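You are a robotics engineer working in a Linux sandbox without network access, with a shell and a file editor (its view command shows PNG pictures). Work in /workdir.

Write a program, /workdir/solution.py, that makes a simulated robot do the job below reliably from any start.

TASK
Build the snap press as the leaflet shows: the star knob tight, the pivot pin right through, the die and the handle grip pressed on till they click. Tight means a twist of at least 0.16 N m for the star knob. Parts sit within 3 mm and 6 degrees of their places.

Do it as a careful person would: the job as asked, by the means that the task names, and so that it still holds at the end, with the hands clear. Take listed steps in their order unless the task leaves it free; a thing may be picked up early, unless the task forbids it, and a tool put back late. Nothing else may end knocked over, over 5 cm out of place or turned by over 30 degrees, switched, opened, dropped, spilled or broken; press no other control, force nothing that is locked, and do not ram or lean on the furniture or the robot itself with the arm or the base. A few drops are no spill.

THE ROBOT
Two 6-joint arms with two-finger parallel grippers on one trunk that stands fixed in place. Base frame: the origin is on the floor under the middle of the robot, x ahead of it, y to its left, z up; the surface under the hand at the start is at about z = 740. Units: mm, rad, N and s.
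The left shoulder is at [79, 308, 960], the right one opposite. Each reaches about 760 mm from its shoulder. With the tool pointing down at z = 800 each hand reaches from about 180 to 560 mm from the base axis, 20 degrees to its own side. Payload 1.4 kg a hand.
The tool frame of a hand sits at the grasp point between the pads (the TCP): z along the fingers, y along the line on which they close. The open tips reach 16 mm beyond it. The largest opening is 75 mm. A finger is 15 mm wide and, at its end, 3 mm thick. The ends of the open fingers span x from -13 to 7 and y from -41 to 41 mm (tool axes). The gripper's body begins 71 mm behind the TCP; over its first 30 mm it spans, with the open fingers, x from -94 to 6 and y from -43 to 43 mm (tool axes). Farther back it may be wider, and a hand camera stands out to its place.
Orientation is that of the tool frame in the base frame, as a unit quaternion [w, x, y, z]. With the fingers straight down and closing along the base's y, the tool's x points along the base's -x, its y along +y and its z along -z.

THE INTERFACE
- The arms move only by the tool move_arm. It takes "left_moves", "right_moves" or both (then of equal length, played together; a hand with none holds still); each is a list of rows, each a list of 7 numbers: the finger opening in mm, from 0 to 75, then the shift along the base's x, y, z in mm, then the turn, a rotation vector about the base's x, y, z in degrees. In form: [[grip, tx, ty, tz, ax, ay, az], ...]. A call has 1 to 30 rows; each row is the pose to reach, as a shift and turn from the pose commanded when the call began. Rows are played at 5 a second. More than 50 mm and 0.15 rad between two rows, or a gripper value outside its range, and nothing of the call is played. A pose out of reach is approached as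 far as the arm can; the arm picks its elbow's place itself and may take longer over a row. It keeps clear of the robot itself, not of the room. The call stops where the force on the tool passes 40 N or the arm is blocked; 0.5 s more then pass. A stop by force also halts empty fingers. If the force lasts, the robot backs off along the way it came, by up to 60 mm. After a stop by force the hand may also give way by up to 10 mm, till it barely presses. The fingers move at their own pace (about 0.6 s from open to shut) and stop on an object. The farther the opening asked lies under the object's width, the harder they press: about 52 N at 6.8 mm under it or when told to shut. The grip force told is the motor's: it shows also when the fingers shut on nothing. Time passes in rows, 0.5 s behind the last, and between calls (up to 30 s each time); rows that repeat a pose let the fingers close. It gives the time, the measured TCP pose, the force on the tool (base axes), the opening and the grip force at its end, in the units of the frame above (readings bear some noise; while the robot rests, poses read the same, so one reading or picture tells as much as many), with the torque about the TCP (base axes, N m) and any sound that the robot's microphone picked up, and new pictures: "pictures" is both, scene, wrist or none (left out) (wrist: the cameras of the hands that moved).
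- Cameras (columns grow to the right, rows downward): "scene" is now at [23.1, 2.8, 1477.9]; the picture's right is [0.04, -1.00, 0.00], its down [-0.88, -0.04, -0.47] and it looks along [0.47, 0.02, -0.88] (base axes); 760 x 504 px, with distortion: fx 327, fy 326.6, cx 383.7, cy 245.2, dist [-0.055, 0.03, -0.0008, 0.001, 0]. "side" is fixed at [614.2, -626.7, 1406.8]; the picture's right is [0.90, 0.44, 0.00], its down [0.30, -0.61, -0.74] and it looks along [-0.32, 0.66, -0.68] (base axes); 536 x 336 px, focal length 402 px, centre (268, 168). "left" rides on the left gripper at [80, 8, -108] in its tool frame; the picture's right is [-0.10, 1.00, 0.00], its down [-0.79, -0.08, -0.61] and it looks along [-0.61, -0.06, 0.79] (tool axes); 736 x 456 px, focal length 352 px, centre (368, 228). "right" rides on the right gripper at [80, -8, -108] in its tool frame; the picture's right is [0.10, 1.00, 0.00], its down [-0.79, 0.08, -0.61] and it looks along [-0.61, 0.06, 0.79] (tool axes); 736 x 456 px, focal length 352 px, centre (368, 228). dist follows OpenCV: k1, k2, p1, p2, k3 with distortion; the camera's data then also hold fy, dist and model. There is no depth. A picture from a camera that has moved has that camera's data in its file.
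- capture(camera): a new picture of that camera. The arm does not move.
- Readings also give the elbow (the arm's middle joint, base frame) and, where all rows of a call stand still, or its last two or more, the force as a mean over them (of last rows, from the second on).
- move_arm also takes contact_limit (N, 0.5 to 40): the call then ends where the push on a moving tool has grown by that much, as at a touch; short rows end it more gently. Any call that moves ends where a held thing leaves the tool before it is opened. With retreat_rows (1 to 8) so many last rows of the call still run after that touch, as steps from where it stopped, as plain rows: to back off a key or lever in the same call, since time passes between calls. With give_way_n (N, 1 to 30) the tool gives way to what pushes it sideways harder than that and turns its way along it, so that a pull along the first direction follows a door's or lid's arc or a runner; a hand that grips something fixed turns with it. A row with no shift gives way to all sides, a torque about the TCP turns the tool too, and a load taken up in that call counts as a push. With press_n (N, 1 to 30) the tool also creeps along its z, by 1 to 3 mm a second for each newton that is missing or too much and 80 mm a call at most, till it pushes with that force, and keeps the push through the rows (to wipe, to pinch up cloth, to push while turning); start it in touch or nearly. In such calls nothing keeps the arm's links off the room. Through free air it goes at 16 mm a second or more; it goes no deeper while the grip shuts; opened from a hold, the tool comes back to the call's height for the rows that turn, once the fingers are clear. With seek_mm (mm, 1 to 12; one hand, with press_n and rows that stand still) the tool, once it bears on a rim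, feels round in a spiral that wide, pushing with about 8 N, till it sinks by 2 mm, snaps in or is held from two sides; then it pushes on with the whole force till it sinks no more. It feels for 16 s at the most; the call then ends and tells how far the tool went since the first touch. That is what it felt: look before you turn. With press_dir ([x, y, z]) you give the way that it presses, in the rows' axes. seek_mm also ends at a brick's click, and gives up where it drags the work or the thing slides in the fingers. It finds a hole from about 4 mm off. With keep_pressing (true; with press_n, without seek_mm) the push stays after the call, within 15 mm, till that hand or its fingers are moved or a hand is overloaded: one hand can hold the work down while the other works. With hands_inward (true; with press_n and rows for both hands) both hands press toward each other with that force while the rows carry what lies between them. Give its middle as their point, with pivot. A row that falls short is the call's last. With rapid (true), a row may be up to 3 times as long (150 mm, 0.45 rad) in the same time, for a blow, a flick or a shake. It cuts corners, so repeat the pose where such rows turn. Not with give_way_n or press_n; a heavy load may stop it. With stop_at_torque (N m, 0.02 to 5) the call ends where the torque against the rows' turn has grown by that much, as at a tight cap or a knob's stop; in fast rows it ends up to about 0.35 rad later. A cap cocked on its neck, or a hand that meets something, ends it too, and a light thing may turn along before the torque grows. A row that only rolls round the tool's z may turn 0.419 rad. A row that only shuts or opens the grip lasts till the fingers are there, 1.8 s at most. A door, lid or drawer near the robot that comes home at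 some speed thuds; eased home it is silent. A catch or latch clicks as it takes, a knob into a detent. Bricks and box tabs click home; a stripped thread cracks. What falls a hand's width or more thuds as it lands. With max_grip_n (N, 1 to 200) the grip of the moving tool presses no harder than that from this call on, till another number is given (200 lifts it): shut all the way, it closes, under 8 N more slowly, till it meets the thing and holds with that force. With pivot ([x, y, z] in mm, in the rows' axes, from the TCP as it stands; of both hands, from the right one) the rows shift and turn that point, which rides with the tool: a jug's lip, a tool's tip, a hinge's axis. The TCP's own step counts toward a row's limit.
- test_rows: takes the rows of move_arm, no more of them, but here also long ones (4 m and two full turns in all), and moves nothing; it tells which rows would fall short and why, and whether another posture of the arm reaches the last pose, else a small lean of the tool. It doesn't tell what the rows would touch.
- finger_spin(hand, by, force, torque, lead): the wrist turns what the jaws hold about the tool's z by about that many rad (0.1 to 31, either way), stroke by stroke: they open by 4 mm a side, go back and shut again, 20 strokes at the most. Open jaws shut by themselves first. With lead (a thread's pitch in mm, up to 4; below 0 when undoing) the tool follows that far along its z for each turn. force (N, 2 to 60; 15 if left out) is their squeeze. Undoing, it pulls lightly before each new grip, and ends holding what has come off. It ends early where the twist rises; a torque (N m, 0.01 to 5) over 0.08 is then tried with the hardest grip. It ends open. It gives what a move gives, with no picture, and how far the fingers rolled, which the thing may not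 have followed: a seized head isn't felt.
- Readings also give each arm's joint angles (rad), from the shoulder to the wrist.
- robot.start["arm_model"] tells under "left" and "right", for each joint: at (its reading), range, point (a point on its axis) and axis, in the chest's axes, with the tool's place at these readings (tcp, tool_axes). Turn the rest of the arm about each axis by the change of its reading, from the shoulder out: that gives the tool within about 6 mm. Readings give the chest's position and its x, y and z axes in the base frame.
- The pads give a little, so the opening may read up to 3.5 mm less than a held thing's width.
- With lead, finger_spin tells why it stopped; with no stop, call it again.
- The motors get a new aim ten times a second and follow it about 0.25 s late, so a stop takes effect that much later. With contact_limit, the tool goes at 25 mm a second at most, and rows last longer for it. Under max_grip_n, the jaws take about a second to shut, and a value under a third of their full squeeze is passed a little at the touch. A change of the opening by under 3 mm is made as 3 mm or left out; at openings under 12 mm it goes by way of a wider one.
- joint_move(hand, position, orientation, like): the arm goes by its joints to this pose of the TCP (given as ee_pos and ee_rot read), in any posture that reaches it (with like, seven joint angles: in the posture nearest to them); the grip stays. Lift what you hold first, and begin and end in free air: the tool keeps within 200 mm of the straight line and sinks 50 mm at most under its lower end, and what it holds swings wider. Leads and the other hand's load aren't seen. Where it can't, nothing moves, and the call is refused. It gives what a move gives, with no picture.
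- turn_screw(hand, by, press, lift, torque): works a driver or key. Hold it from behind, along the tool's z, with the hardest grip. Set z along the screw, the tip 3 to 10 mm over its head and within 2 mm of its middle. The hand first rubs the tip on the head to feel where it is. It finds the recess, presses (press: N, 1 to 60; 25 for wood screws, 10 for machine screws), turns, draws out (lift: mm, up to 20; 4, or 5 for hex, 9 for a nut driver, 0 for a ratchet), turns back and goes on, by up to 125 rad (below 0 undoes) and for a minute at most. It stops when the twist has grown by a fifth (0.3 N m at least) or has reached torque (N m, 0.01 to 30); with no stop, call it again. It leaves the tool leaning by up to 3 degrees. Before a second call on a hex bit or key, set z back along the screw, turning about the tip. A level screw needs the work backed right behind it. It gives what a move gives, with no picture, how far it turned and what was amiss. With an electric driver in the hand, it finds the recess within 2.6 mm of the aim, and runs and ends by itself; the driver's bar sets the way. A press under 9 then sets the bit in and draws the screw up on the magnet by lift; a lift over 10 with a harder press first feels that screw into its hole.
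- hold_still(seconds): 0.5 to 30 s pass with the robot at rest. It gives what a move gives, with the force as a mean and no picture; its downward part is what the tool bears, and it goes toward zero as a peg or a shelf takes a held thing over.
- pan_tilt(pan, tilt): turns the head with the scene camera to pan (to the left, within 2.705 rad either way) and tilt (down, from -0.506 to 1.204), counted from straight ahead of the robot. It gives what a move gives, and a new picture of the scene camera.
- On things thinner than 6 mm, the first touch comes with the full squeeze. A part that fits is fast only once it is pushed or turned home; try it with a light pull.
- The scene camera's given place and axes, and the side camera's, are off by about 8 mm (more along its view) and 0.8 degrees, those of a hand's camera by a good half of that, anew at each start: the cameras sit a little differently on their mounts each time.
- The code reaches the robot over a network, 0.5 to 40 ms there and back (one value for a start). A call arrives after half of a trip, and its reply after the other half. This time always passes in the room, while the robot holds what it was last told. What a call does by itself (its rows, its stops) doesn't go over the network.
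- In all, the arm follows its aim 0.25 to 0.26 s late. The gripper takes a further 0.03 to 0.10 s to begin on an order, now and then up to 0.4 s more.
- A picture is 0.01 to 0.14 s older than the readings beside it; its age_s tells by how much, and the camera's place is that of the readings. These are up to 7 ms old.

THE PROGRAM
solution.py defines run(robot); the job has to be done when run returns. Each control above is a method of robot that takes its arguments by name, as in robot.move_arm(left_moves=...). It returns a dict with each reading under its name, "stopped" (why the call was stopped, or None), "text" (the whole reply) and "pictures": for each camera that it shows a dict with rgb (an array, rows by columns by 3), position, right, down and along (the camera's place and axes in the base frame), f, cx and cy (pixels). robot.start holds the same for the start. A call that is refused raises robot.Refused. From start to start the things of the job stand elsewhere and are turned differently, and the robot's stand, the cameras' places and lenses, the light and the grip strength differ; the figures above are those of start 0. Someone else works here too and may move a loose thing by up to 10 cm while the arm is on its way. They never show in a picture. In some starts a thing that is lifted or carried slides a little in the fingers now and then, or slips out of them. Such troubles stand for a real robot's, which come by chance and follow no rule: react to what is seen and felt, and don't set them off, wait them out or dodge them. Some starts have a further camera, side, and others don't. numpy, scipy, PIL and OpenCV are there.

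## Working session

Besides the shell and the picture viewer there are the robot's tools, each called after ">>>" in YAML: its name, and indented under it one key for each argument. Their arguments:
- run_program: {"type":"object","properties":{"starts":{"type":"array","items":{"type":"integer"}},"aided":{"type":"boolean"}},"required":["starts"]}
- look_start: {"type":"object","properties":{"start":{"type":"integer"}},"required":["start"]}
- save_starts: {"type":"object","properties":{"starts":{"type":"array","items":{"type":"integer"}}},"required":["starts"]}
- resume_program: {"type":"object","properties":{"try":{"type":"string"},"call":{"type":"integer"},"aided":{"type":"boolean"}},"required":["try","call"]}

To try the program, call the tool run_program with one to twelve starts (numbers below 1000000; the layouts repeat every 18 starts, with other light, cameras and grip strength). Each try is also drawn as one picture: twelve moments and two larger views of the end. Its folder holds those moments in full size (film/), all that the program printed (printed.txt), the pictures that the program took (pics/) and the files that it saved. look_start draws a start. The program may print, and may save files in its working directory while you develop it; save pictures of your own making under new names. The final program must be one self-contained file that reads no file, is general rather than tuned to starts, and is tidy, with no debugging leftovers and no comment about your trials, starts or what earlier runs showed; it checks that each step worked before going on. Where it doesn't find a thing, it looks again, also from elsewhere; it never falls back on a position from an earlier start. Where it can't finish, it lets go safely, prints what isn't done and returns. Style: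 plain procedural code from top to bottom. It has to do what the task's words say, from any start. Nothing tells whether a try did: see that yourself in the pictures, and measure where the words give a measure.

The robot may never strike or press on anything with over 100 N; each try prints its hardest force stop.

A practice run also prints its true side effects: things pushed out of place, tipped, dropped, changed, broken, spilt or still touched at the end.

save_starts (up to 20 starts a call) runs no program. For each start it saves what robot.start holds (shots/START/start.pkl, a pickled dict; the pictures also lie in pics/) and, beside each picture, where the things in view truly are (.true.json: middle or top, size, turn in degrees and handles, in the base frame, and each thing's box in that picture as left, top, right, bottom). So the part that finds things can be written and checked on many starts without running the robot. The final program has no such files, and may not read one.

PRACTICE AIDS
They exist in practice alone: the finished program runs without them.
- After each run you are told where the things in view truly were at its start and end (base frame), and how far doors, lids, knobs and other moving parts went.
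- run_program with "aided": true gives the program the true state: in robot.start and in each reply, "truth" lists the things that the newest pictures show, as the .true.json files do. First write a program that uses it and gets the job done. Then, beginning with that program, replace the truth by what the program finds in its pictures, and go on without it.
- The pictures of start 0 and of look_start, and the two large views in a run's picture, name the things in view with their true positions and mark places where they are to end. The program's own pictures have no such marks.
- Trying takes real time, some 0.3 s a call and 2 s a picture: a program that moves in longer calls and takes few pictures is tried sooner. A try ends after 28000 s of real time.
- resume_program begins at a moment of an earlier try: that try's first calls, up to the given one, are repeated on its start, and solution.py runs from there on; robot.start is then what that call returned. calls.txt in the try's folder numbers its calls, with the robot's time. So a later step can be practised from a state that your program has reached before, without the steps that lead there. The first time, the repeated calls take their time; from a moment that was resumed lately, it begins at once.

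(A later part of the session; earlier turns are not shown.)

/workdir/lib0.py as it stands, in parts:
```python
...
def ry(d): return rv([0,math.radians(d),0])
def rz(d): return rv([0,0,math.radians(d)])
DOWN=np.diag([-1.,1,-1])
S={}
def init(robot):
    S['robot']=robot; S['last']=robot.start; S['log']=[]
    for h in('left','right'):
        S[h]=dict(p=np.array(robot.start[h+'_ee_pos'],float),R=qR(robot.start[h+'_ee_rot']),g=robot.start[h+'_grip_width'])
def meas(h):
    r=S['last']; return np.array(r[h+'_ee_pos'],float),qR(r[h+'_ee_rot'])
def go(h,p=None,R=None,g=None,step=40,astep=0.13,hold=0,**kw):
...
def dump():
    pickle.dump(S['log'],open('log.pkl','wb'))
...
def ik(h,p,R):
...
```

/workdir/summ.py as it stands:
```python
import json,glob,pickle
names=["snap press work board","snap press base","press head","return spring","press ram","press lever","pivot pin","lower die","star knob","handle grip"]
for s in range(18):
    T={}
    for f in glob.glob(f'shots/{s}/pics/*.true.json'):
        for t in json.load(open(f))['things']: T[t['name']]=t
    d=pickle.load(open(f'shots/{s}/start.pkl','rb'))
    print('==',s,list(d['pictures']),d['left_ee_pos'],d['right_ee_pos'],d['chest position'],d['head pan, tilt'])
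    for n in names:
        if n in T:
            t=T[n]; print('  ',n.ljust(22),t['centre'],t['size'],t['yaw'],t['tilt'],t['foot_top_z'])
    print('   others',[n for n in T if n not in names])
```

View /workdir/v/l0.png

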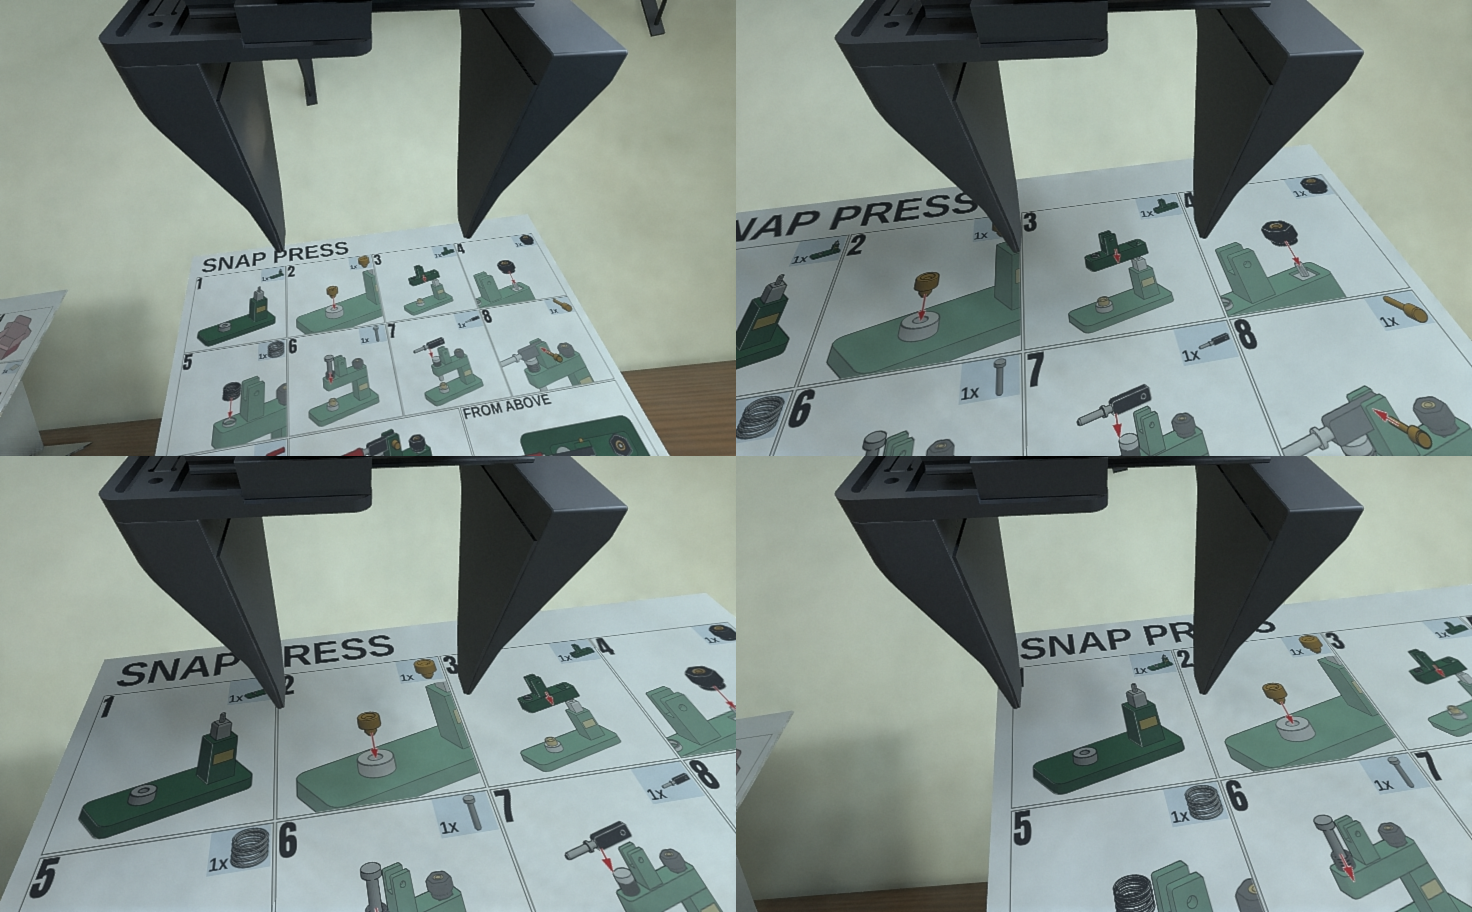

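View /workdir/v/l1.png

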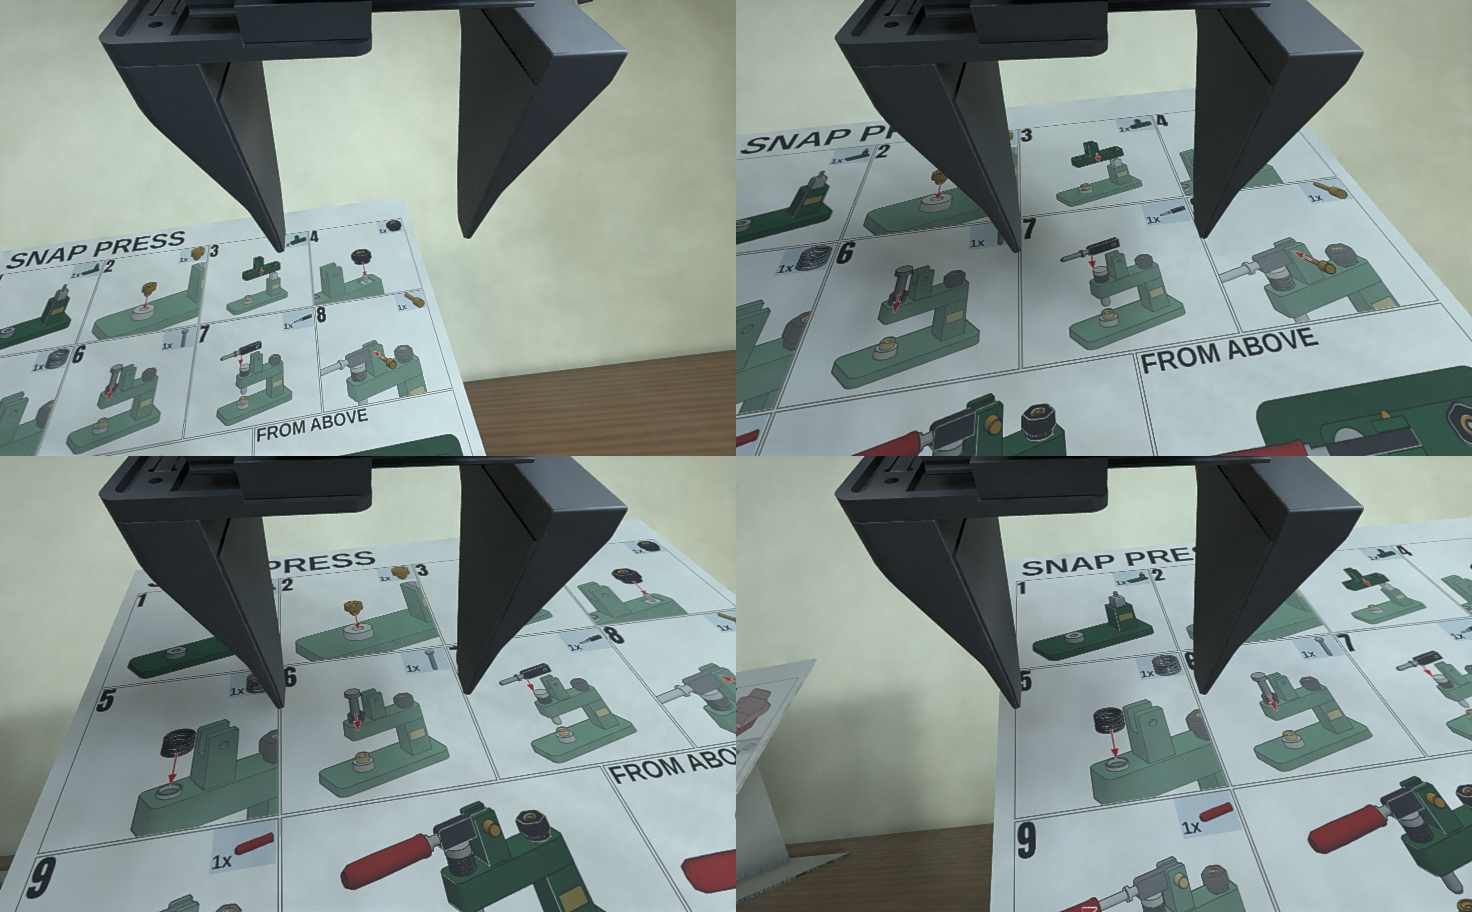

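View /workdir/v/l2.png

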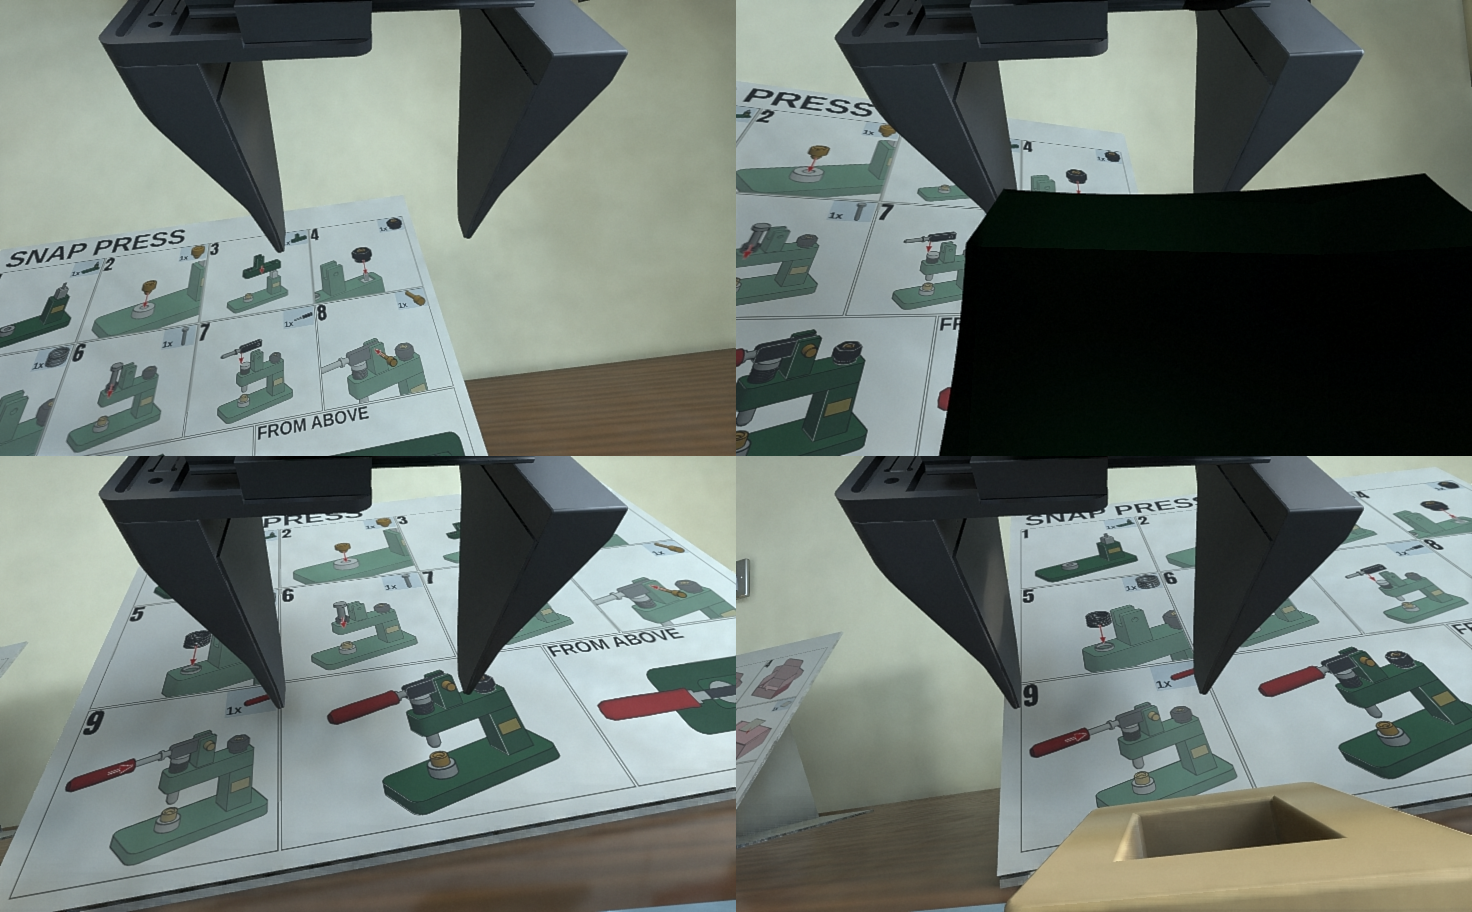

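```bash
cd /workdir
cat >> lib0.py <<'E'
def goto(h,p,R,**kw):
    q,m=ik(h,p,R)
    if m<0: print('UNREACH',p,m); return
    r=go(h,p,R,**kw)
    if r['stopped'] or np.linalg.norm(meas(h)[0]-S[h]['p'])>15: print(r['text']); S[h]['p'],S[h]['R']=meas(h)
    return r
def viewpose(P,az,lean,d):
    R=rz(az)@ry(-lean)@DOWN
    pt=np.array([80-d*math.sin(math.radians(20)),0,-108+d*math.cos(math.radians(20))])
    return np.asarray(P,float)-R@pt,R
def look(h,name,P,views,zs=935):
    for az,lean,d in views:
        p,R=viewpose(P,az,lean,d)
        if ik(h,p,R)[1]<0.03 or ik(h,[p[0],p[1],max(zs,p[2])],R)[1]<0.03: print('skip',name,az,lean,d); continue
        c=S[h]['p']
        if c[2]<zs-5: goto(h,[c[0],c[1],zs],S[h]['R'])
        goto(h,[p[0],p[1],max(zs,p[2])],R)
        goto(h,p,R,hold=2)
        r=S['robot'].capture(camera=h); S['log'].append((name,h,r,{k:v for k,v in S['last'].items() if k!='pictures'}))
    c=S[h]['p']
    if c[2]<zs-5: goto(h,[c[0],c[1],zs],S[h]['R'])
E
cat > body.py <<'E'
def run(robot):
    init(robot)
    goto('left',[300,420,980],ry(-10)@DOWN)
    look('right','head',[321,-6,810],[(0,0,170),(45,0,170),(90,10,170),(120,10,170),(20,30,190),(60,35,190),(100,35,190),(-30,0,170)])
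    look('right','knob',[299,-93,765],[(60,0,150),(60,30,160),(30,42,170)])
    look('right','pin',[350,-230,767],[(0,0,150),(80,0,150),(-60,10,150),(80,35,170),(10,35,170)])
    look('right','lever',[430,-187,769],[(0,0,160),(0,35,170),(70,20,170),(-50,10,170),(0,45,180)])
    look('right','post',[485,-17,860],[(30,10,170),(20,40,170),(70,30,170),(100,20,170)])
    goto('right',[300,-380,980],ry(-10)@DOWN)
    look('left','head',[321,-6,810],[(-60,5,170),(-110,10,170),(-130,10,170),(-70,35,190)])
    look('left','base',[485,53,800],[(0,15,260),(-40,15,260),(-80,20,240),(-20,35,260)])
    look('left','anvil',[485,90,780],[(-20,15,160),(-70,15,160),(-50,35,170)])
    look('left','spring',[351,276,760],[(0,0,150),(60,0,150),(0,35,165),(-50,40,170)])
    look('left','die',[340,373,762],[(0,0,150),(0,35,160),(50,42,170)])
    look('left','grip',[435,270,766],[(0,0,160),(0,35,170),(70,15,170),(-60,10,170)])
    look('left','ram',[586,182,751],[(0,20,160),(-30,35,170),(30,25,170),(-70,25,170)])
    dump()
E
cat lib0.py body.py > solution.py
```

```text
(no output)
```

>>> run_program:
  starts: [12]
  aided: true

```text
start 12: the program ran to its end; ended at 232 s after 186 calls; force stops 0; side effects: none; picture: runs/005_start12/film.png
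truly, at the start (base frame, mm): press head middle [321.0, -6.0, 792.0], turned 24.0 degrees; return spring middle [351.0, 276.0, 759.0], turned -105.0 degrees; press ram middle [586.0, 182.0, 751.0], turned -2.0 degrees; press lever middle [430.0, -187.0, 769.0], turned 83.0 degrees; pivot pin middle [350.0, -230.0, 767.0], turned -90.0 degrees; lower die middle [340.0, 373.0, 761.0], turned -36.0 degrees; star knob middle [299.0, -93.0, 760.0], turned 38.0 degrees; handle grip middle [435.0, 270.0, 766.0], turned 177.0 degrees; snap press work board middle [435.0, 50.0, 759.0], turned -90.0 degrees; snap press base middle [485.0, 53.0, 814.0], turned -90.0 degrees
truly, at the end (base frame, mm): press head middle [321.0, -6.0, 792.0], turned 24.0 degrees; return spring middle [351.0, 276.0, 759.0], turned -105.0 degrees; press ram middle [586.0, 182.0, 751.0], turned -2.0 degrees; press lever middle [430.0, -187.0, 769.0], turned 83.0 degrees; pivot pin middle [350.0, -230.0, 767.0], turned -90.0 degrees; lower die middle [340.0, 373.0, 761.0], turned -36.0 degrees; star knob middle [299.0, -93.0, 760.0], turned 38.0 degrees; handle grip middle [435.0, 270.0, 766.0], turned 177.0 degrees; snap press leaflet middle [745.0, 123.0, 873.0], turned -81.0 degrees; snap press base middle [485.0, 53.0, 814.0], turned -90.0 degrees; snap press work board middle [435.0, 50.0, 759.0], turned -90.0 degrees
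truly, parts that move: pink mailer right inner wall turns from 90 (shut) to 0 (open) degrees: 0 at the start, 0 to 0 on the way, 0 at the end; pink mailer right wall top turns from 90 (shut) to 0 (open) degrees: 0 at the start, 0 to 0 on the way, 0 at the end
2.2] None
left cmd [340.4 288.7 935. ] err [-0.3 -0.5  0.1] [0.3 0.1 0.2] F [-1.9, -0.6, -1.3] None
left cmd [340.4 288.7 813.7] err [1.3 0.3 2. ] [ 0.5 -0.2  0.2] F [-0.7, -1.0, 1.0] None
left cmd [340.4 288.7 935. ] err [-1.1  0.7 -3.3] [0.3 0.6 0.3] F [2.7, -0.8, -1.0] None
left cmd [368.7 373.  935. ] err [-0.7 -0.6  0.4] [-0.1 -0.1 -0.3] F [-2.6, -0.5, -1.6] None
left cmd [368.7 373.  795. ] err [ 1.9 -0.3  2.9] [-0.1 -0.6 -0.2] F [1.0, -0.1, 0.9] None
left cmd [368.7 373.  935. ] err [-0.5 -1.9 -2.9] [-0.2  0.5 -0.3] F [-2.2, -0.9, -1.1] None
left cmd [336.4 373.  935. ] err [ 1.1 -0.4  1. ] [0.4 0.1 0.2] F [1.7, 0.0, 0.2] None
left cmd [336.4 373.  811.2] err [0.9 0.  1.3] [ 0.1 -0.2 -0.1] F [-0.4, -0.7, 0.3] None
left cmd [336.4 373.  935. ] err [ 0.6 -0.4 -1.8] [ 0.   0.3 -0.1] F [-1.4, -0.7, -2.6] None
left cmd [328.2 358.9 935. ] err [-0.3  0.5 -1.4] [ 0.1  0.1 -0.3] F [-1.9, 0.6, -1.8] None
left cmd [328.2 358.9 815.1] err [ 0.7 -0.4  2.3] [ 0.  -0.2  0.1] F [0.3, 0.6, 1.3] None
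left cmd [328.2 358.9 935. ] err [-0.7 -0.7 -2.9] [0.  0.4 0. ] F [-1.4, 0.3, -1.5] None
left cmd [460.3 270.  935. ] err [0.5 2.1 0.7] [ 0.3 -0.1  0.5] F [-6.3, 0.1, -2.5] None
left cmd [460.3 270.  808.4] err [2.  1.6 2.7] [ 0.2 -0.2  0.3] F [0.4, 0.4, 0.4] None
left cmd [460.3 270.  935. ] err [-1.1  1.5 -5.5] [0.3 0.8 0.3] F [-2.5, 0.5, -1.1] None
left cmd [423.2 270.  935. ] err [ 1.1  0.6 -0.1] [-0.2  0.3 -0.2] F [2.8, -0.2, 1.2] None
left cmd [423.2 270.  820.9] err [1.4 0.4 2.4] [-0.2 -0.  -0.2] F [0.1, 0.3, 1.8] None
left cmd [423.2 270.  935. ] err [-0.7  0.  -3.4] [-0.1  0.6 -0.3] F [0.9, -0.5, -1.9] None
left cmd [437.6 277.3 935. ] err [-0.5 -0.7  0.4] [ 0.3 -0.3 -0.3] F [-1.6, 0.9, -1.3] None
left cmd [437.6 277.3 821.6] err [2.8 0.  1.5] [ 0.3 -0.6 -0.2] F [0.0, -0.5, -0.1] None
left cmd [437.6 277.3 935. ] err [-0.7  0.  -3.8] [ 0.2  0.6 -0.1] F [-4.4, 0.3, -2.4] None
left cmd [441.3 259.1 935. ] err [0.4 2.6 0.6] [ 0.1 -0.4  0.7] F [-3.8, -0.2, -1.6] None
left cmd [441.3 259.1 820.8] err [0.6 0.8 2.1] [-0.1 -0.3  0.3] F [0.2, 0.1, 0.6] None
left cmd [441.3 259.1 935. ] err [-0.8  0.7 -2.7] [0.1 0.4 0.3] F [1.7, 0.7, -0.7] None
skip ram 0 20 160
left cmd [575.8 187.9 935. ] err [-2.2  0.7  1.7] [-0.   0.3 -0.1] F [-3.7, 0.7, -0.1] None
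left cmd [575.8 187.9 805.9] err [ 1.7 -0.1  3.7] [-0.1 -0.2 -0. ] F [-0.3, 0.7, 1.0] None
skip ram 30 25 170
skip ram -70 25 170
left cmd [575.8 187.9 935. ] err [-0.5  1.2 -5.2] [ 0.   0.6 -0. ] F [-1.4, 0.2, -2.2] None
```

```bash
cd /workdir; ls runs; grep -v "None$" runs/005*/printed.txt | head -40
```

```text
002_start1
003_start11
004_start11
005_start12
t: 44.0
left_ee_pos: [299.5, 420.1, 980.3]
left_ee_rot: [0.086, -0.002, 0.996, 0.003]
left_contact_force: [0.2, -0.4, -0.5]
left_mean force: [-0.45, -0.79, -0.66]
left_moment: [-0.02, 0.0, 0.02]
left_grip_width: 74.9
left_grasp_force: 0.1
left_joint angles: [-0.438, -0.012, 0.0, 1.82, 1.173, 1.503, -0.428]
left_elbow: [75.0, 306.9, 1224.1]
right_ee_pos: [309.6, -69.0, 813.1]
right_ee_rot: [-0.005, -0.5, 0.866, 0.005]
right_contact_force: [-2.3, -1.0, 4.8]
right_mean force: [-1.29, -1.06, 6.87]
right_moment: [0.11, 0.02, 0.07]
right_grip_width: 74.9
right_grasp_force: 0.0
right_joint angles: [0.777, 0.585, 0.0, 1.754, 0.81, 1.559, -0.272]
right_elbow: [178.0, -184.1, 1180.0]
right joints allow a turn about the tool's z of: [2.443, -1.745]
chest position: [-0.1, 0.1, 960.0]
chest axes: [[1.0, 0.0, 0.0001], [0.0, 1.0, 0.0], [-0.0001, 0.0, 1.0]]
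head pan, tilt: [0.112, 1.066]
t: 45.4
left_ee_pos: [299.5, 420.1, 980.3]
left_ee_rot: [0.086, -0.002, 0.996, 0.003]
left_contact_force: [-0.8, -0.2, 0.2]
left_moment: [0.05, -0.01, 0.02]
left_grip_width: 74.9
left_grasp_force: 0.0
left_joint angles: [-0.438, -0.012, 0.0, 1.82, 1.173, 1.503, -0.428]
left_elbow: [75.0, 306.9, 1224.1]
right_ee_pos: [309.9, -68.1, 915.9]
right_ee_rot: [-0.006, -0.501, 0.866, 0.005]
right_contact_force: [-1.0, -2.5, -1.9]
right_moment: [0.05, -0.02, 0.03]
right_grip_width: 74.9
right_grasp_force: 0.1
right_joint angles: [0.777, 0.457, 0.0, 1.517, 1.176, 1.559, -0.272]
right_elbow: [157.1, -203.9, 1197.0]
```

```bash
cd /workdir; grep -n "stopped\|skip" runs/005*/printed.txt | head; cat > mont.py <<'E'
import pickle,cv2,numpy as np,sys
def mont(ims,cols,name):
    h=max(i.shape[0] for i in ims); w=max(i.shape[1] for i in ims)
    ims=[cv2.copyMakeBorder(i,0,h-i.shape[0],0,w-i.shape[1],0) for i in ims]
    while len(ims)%cols: ims.append(np.zeros_like(ims[0]))
    cv2.imwrite(name,np.vstack([np.hstack(ims[r:r+cols]) for r in range(0,len(ims),cols)]))
def lab(im,t):
    im=np.ascontiguousarray(im); cv2.putText(im,str(t),(3,14),0,0.5,(0,255,255),1); return im
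E
python3 -c "
from mont import *
L=pickle.load(open('runs/005_start12/log.pkl','rb'))
print([(i,l[0],l[1]) for i,l in enumerate(L)])
def im(i): return L[i][2]['pictures'][L[i][1]]['rgb'][:,:,::-1]
mont([lab(im(i)[0:300,110:610],i) for i,l in enumerate(L) if l[0]=='head'],3,'v/a.png')
mont([lab(im(i)[0:330,110:610],i) for i,l in enumerate(L) if l[0] in('post','base','anvil')],3,'v/b.png')
"
```

```text
131:skip post 30 10 170
137:skip post 100 20 170
206:skip ram 0 20 160
209:skip ram 30 25 170
210:skip ram -70 25 170
[(0, 'head', 'right'), (1, 'head', 'right'), (2, 'head', 'right'), (3, 'head', 'right'), (4, 'head', 'right'), (5, 'head', 'right'), (6, 'head', 'right'), (7, 'head', 'right'), (8, 'knob', 'right'), (9, 'knob', 'right'), (10, 'knob', 'right'), (11, 'pin', 'right'), (12, 'pin', 'right'), (13, 'pin', 'right'), (14, 'pin', 'right'), (15, 'pin', 'right'), (16, 'lever', 'right'), (17, 'lever', 'right'), (18, 'lever', 'right'), (19, 'lever', 'right'), (20, 'lever', 'right'), (21, 'post', 'right'), (22, 'post', 'right'), (23, 'head', 'left'), (24, 'head', 'left'), (25, 'head', 'left'), (26, 'head', 'left'), (27, 'base', 'left'), (28, 'base', 'left'), (29, 'base', 'left'), (30, 'base', 'left'), (31, 'anvil', 'left'), (32, 'anvil', 'left'), (33, 'anvil', 'left'), (34, 'spring', 'left'), (35, 'spring', 'left'), (36, 'spring', 'left'), (37, 'spring', 'left'), (38, 'die', 'left'), (39, 'die', 'left'), (40, 'die', 'left'), (41, 'grip', 'left'), (42, 'grip', 'left'), (43, 'grip', 'left'), (44, 'grip', 'left'), (45, 'ram', 'left')]
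```

View /workdir/v/a.png

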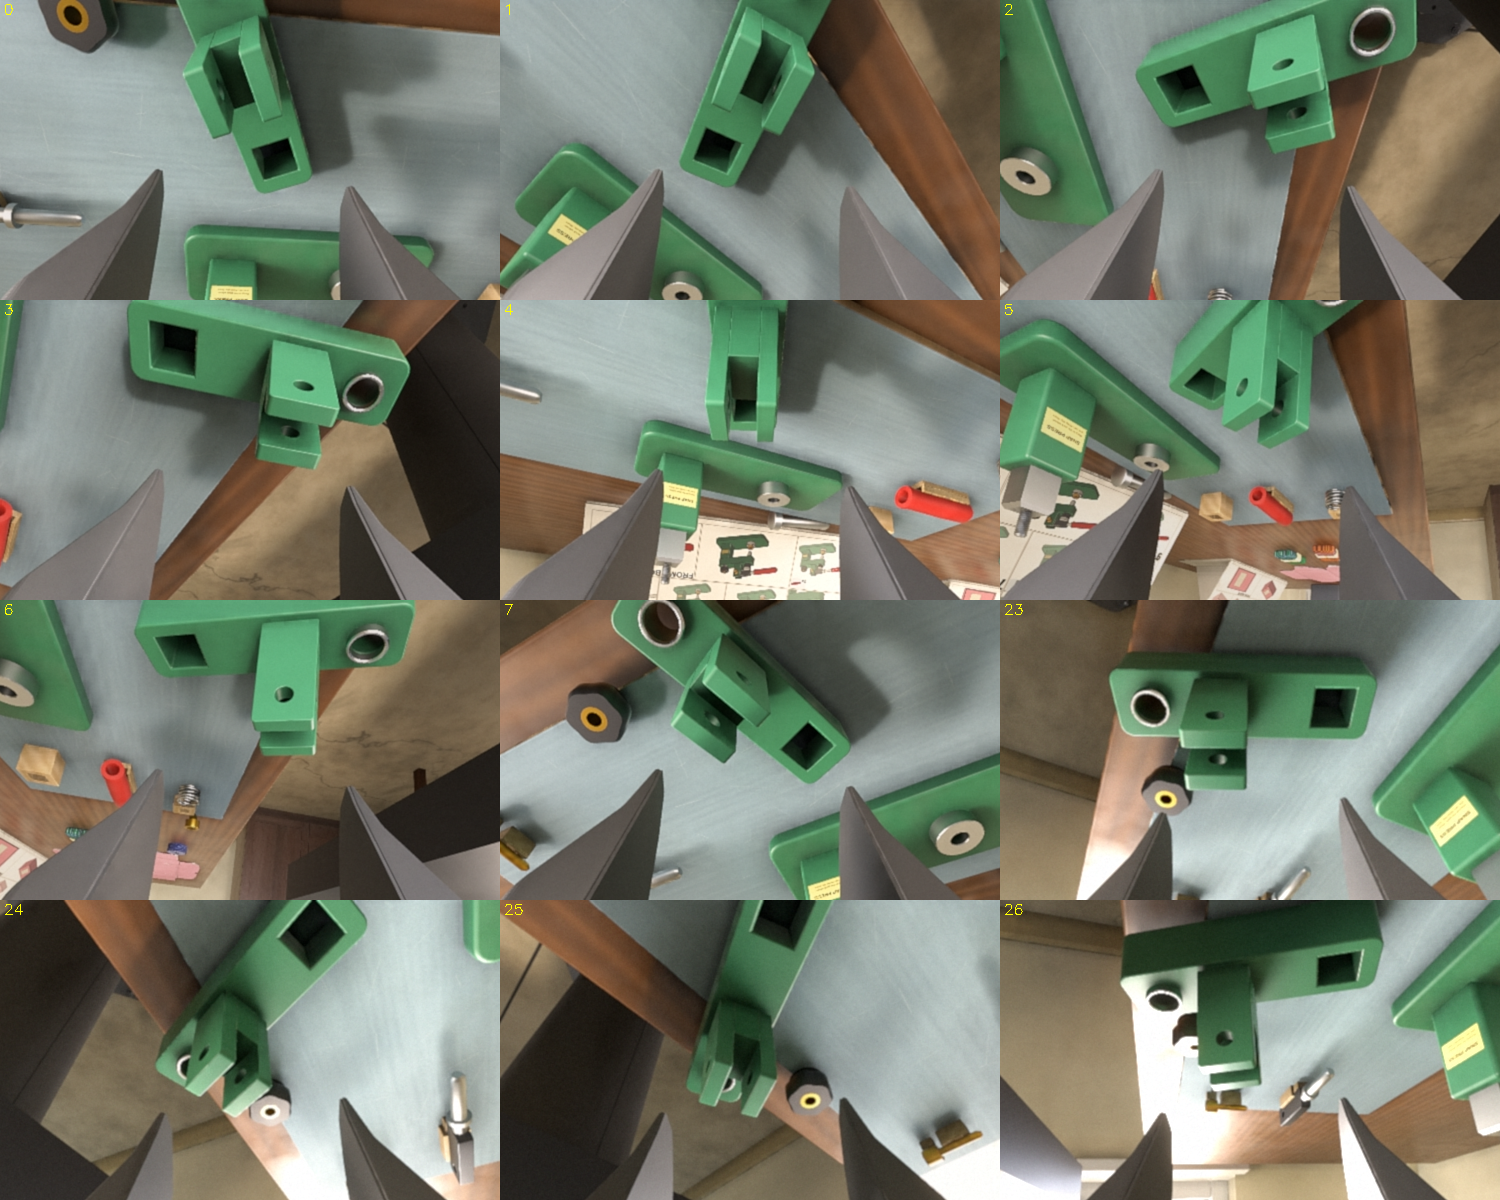

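View /workdir/v/b.png

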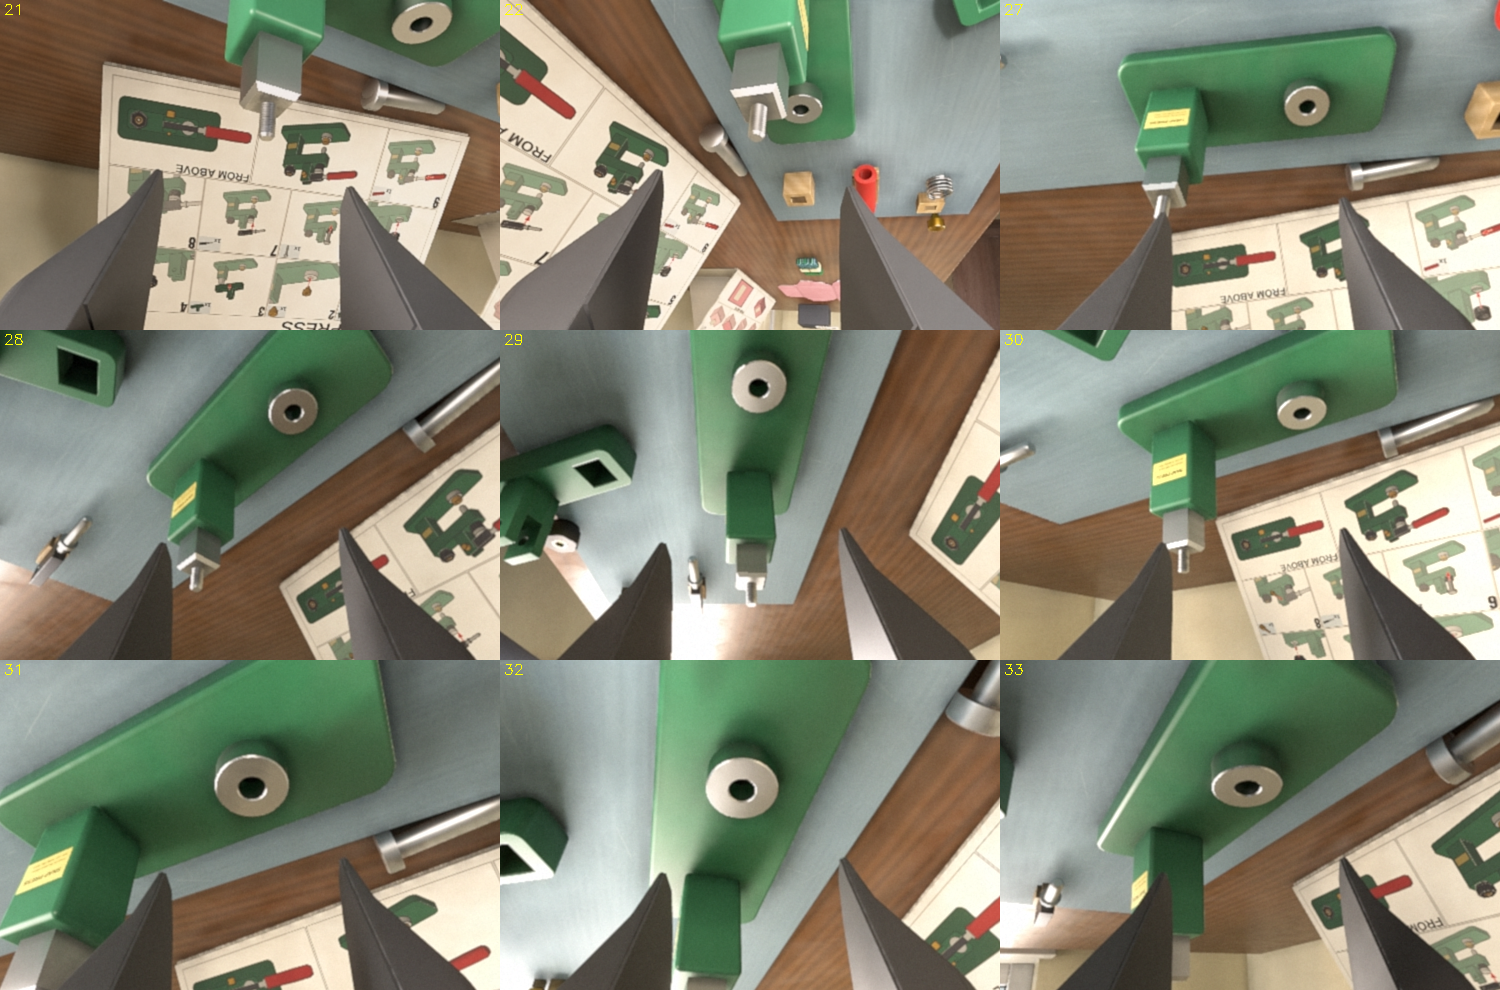

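```bash
cd /workdir; python3 -c "
from mont import *
L=pickle.load(open('runs/005_start12/log.pkl','rb'))
def im(i): return L[i][2]['pictures'][L[i][1]]['rgb'][:,:,::-1]
def up(a,k): return cv2.resize(a,None,fx=k,fy=k,interpolation=cv2.INTER_CUBIC)
mont([lab(up(im(i)[30:180,285:455],2.2),i) for i,l in enumerate(L) if l[0] in('knob','pin','spring','die')],4,'v/a.png')
mont([lab(up(im(i)[0:230,200:540],1.45),i) for i,l in enumerate(L) if l[0] in('lever','grip','ram')],3,'v/b.png')
"
```

```text
(no output)
```

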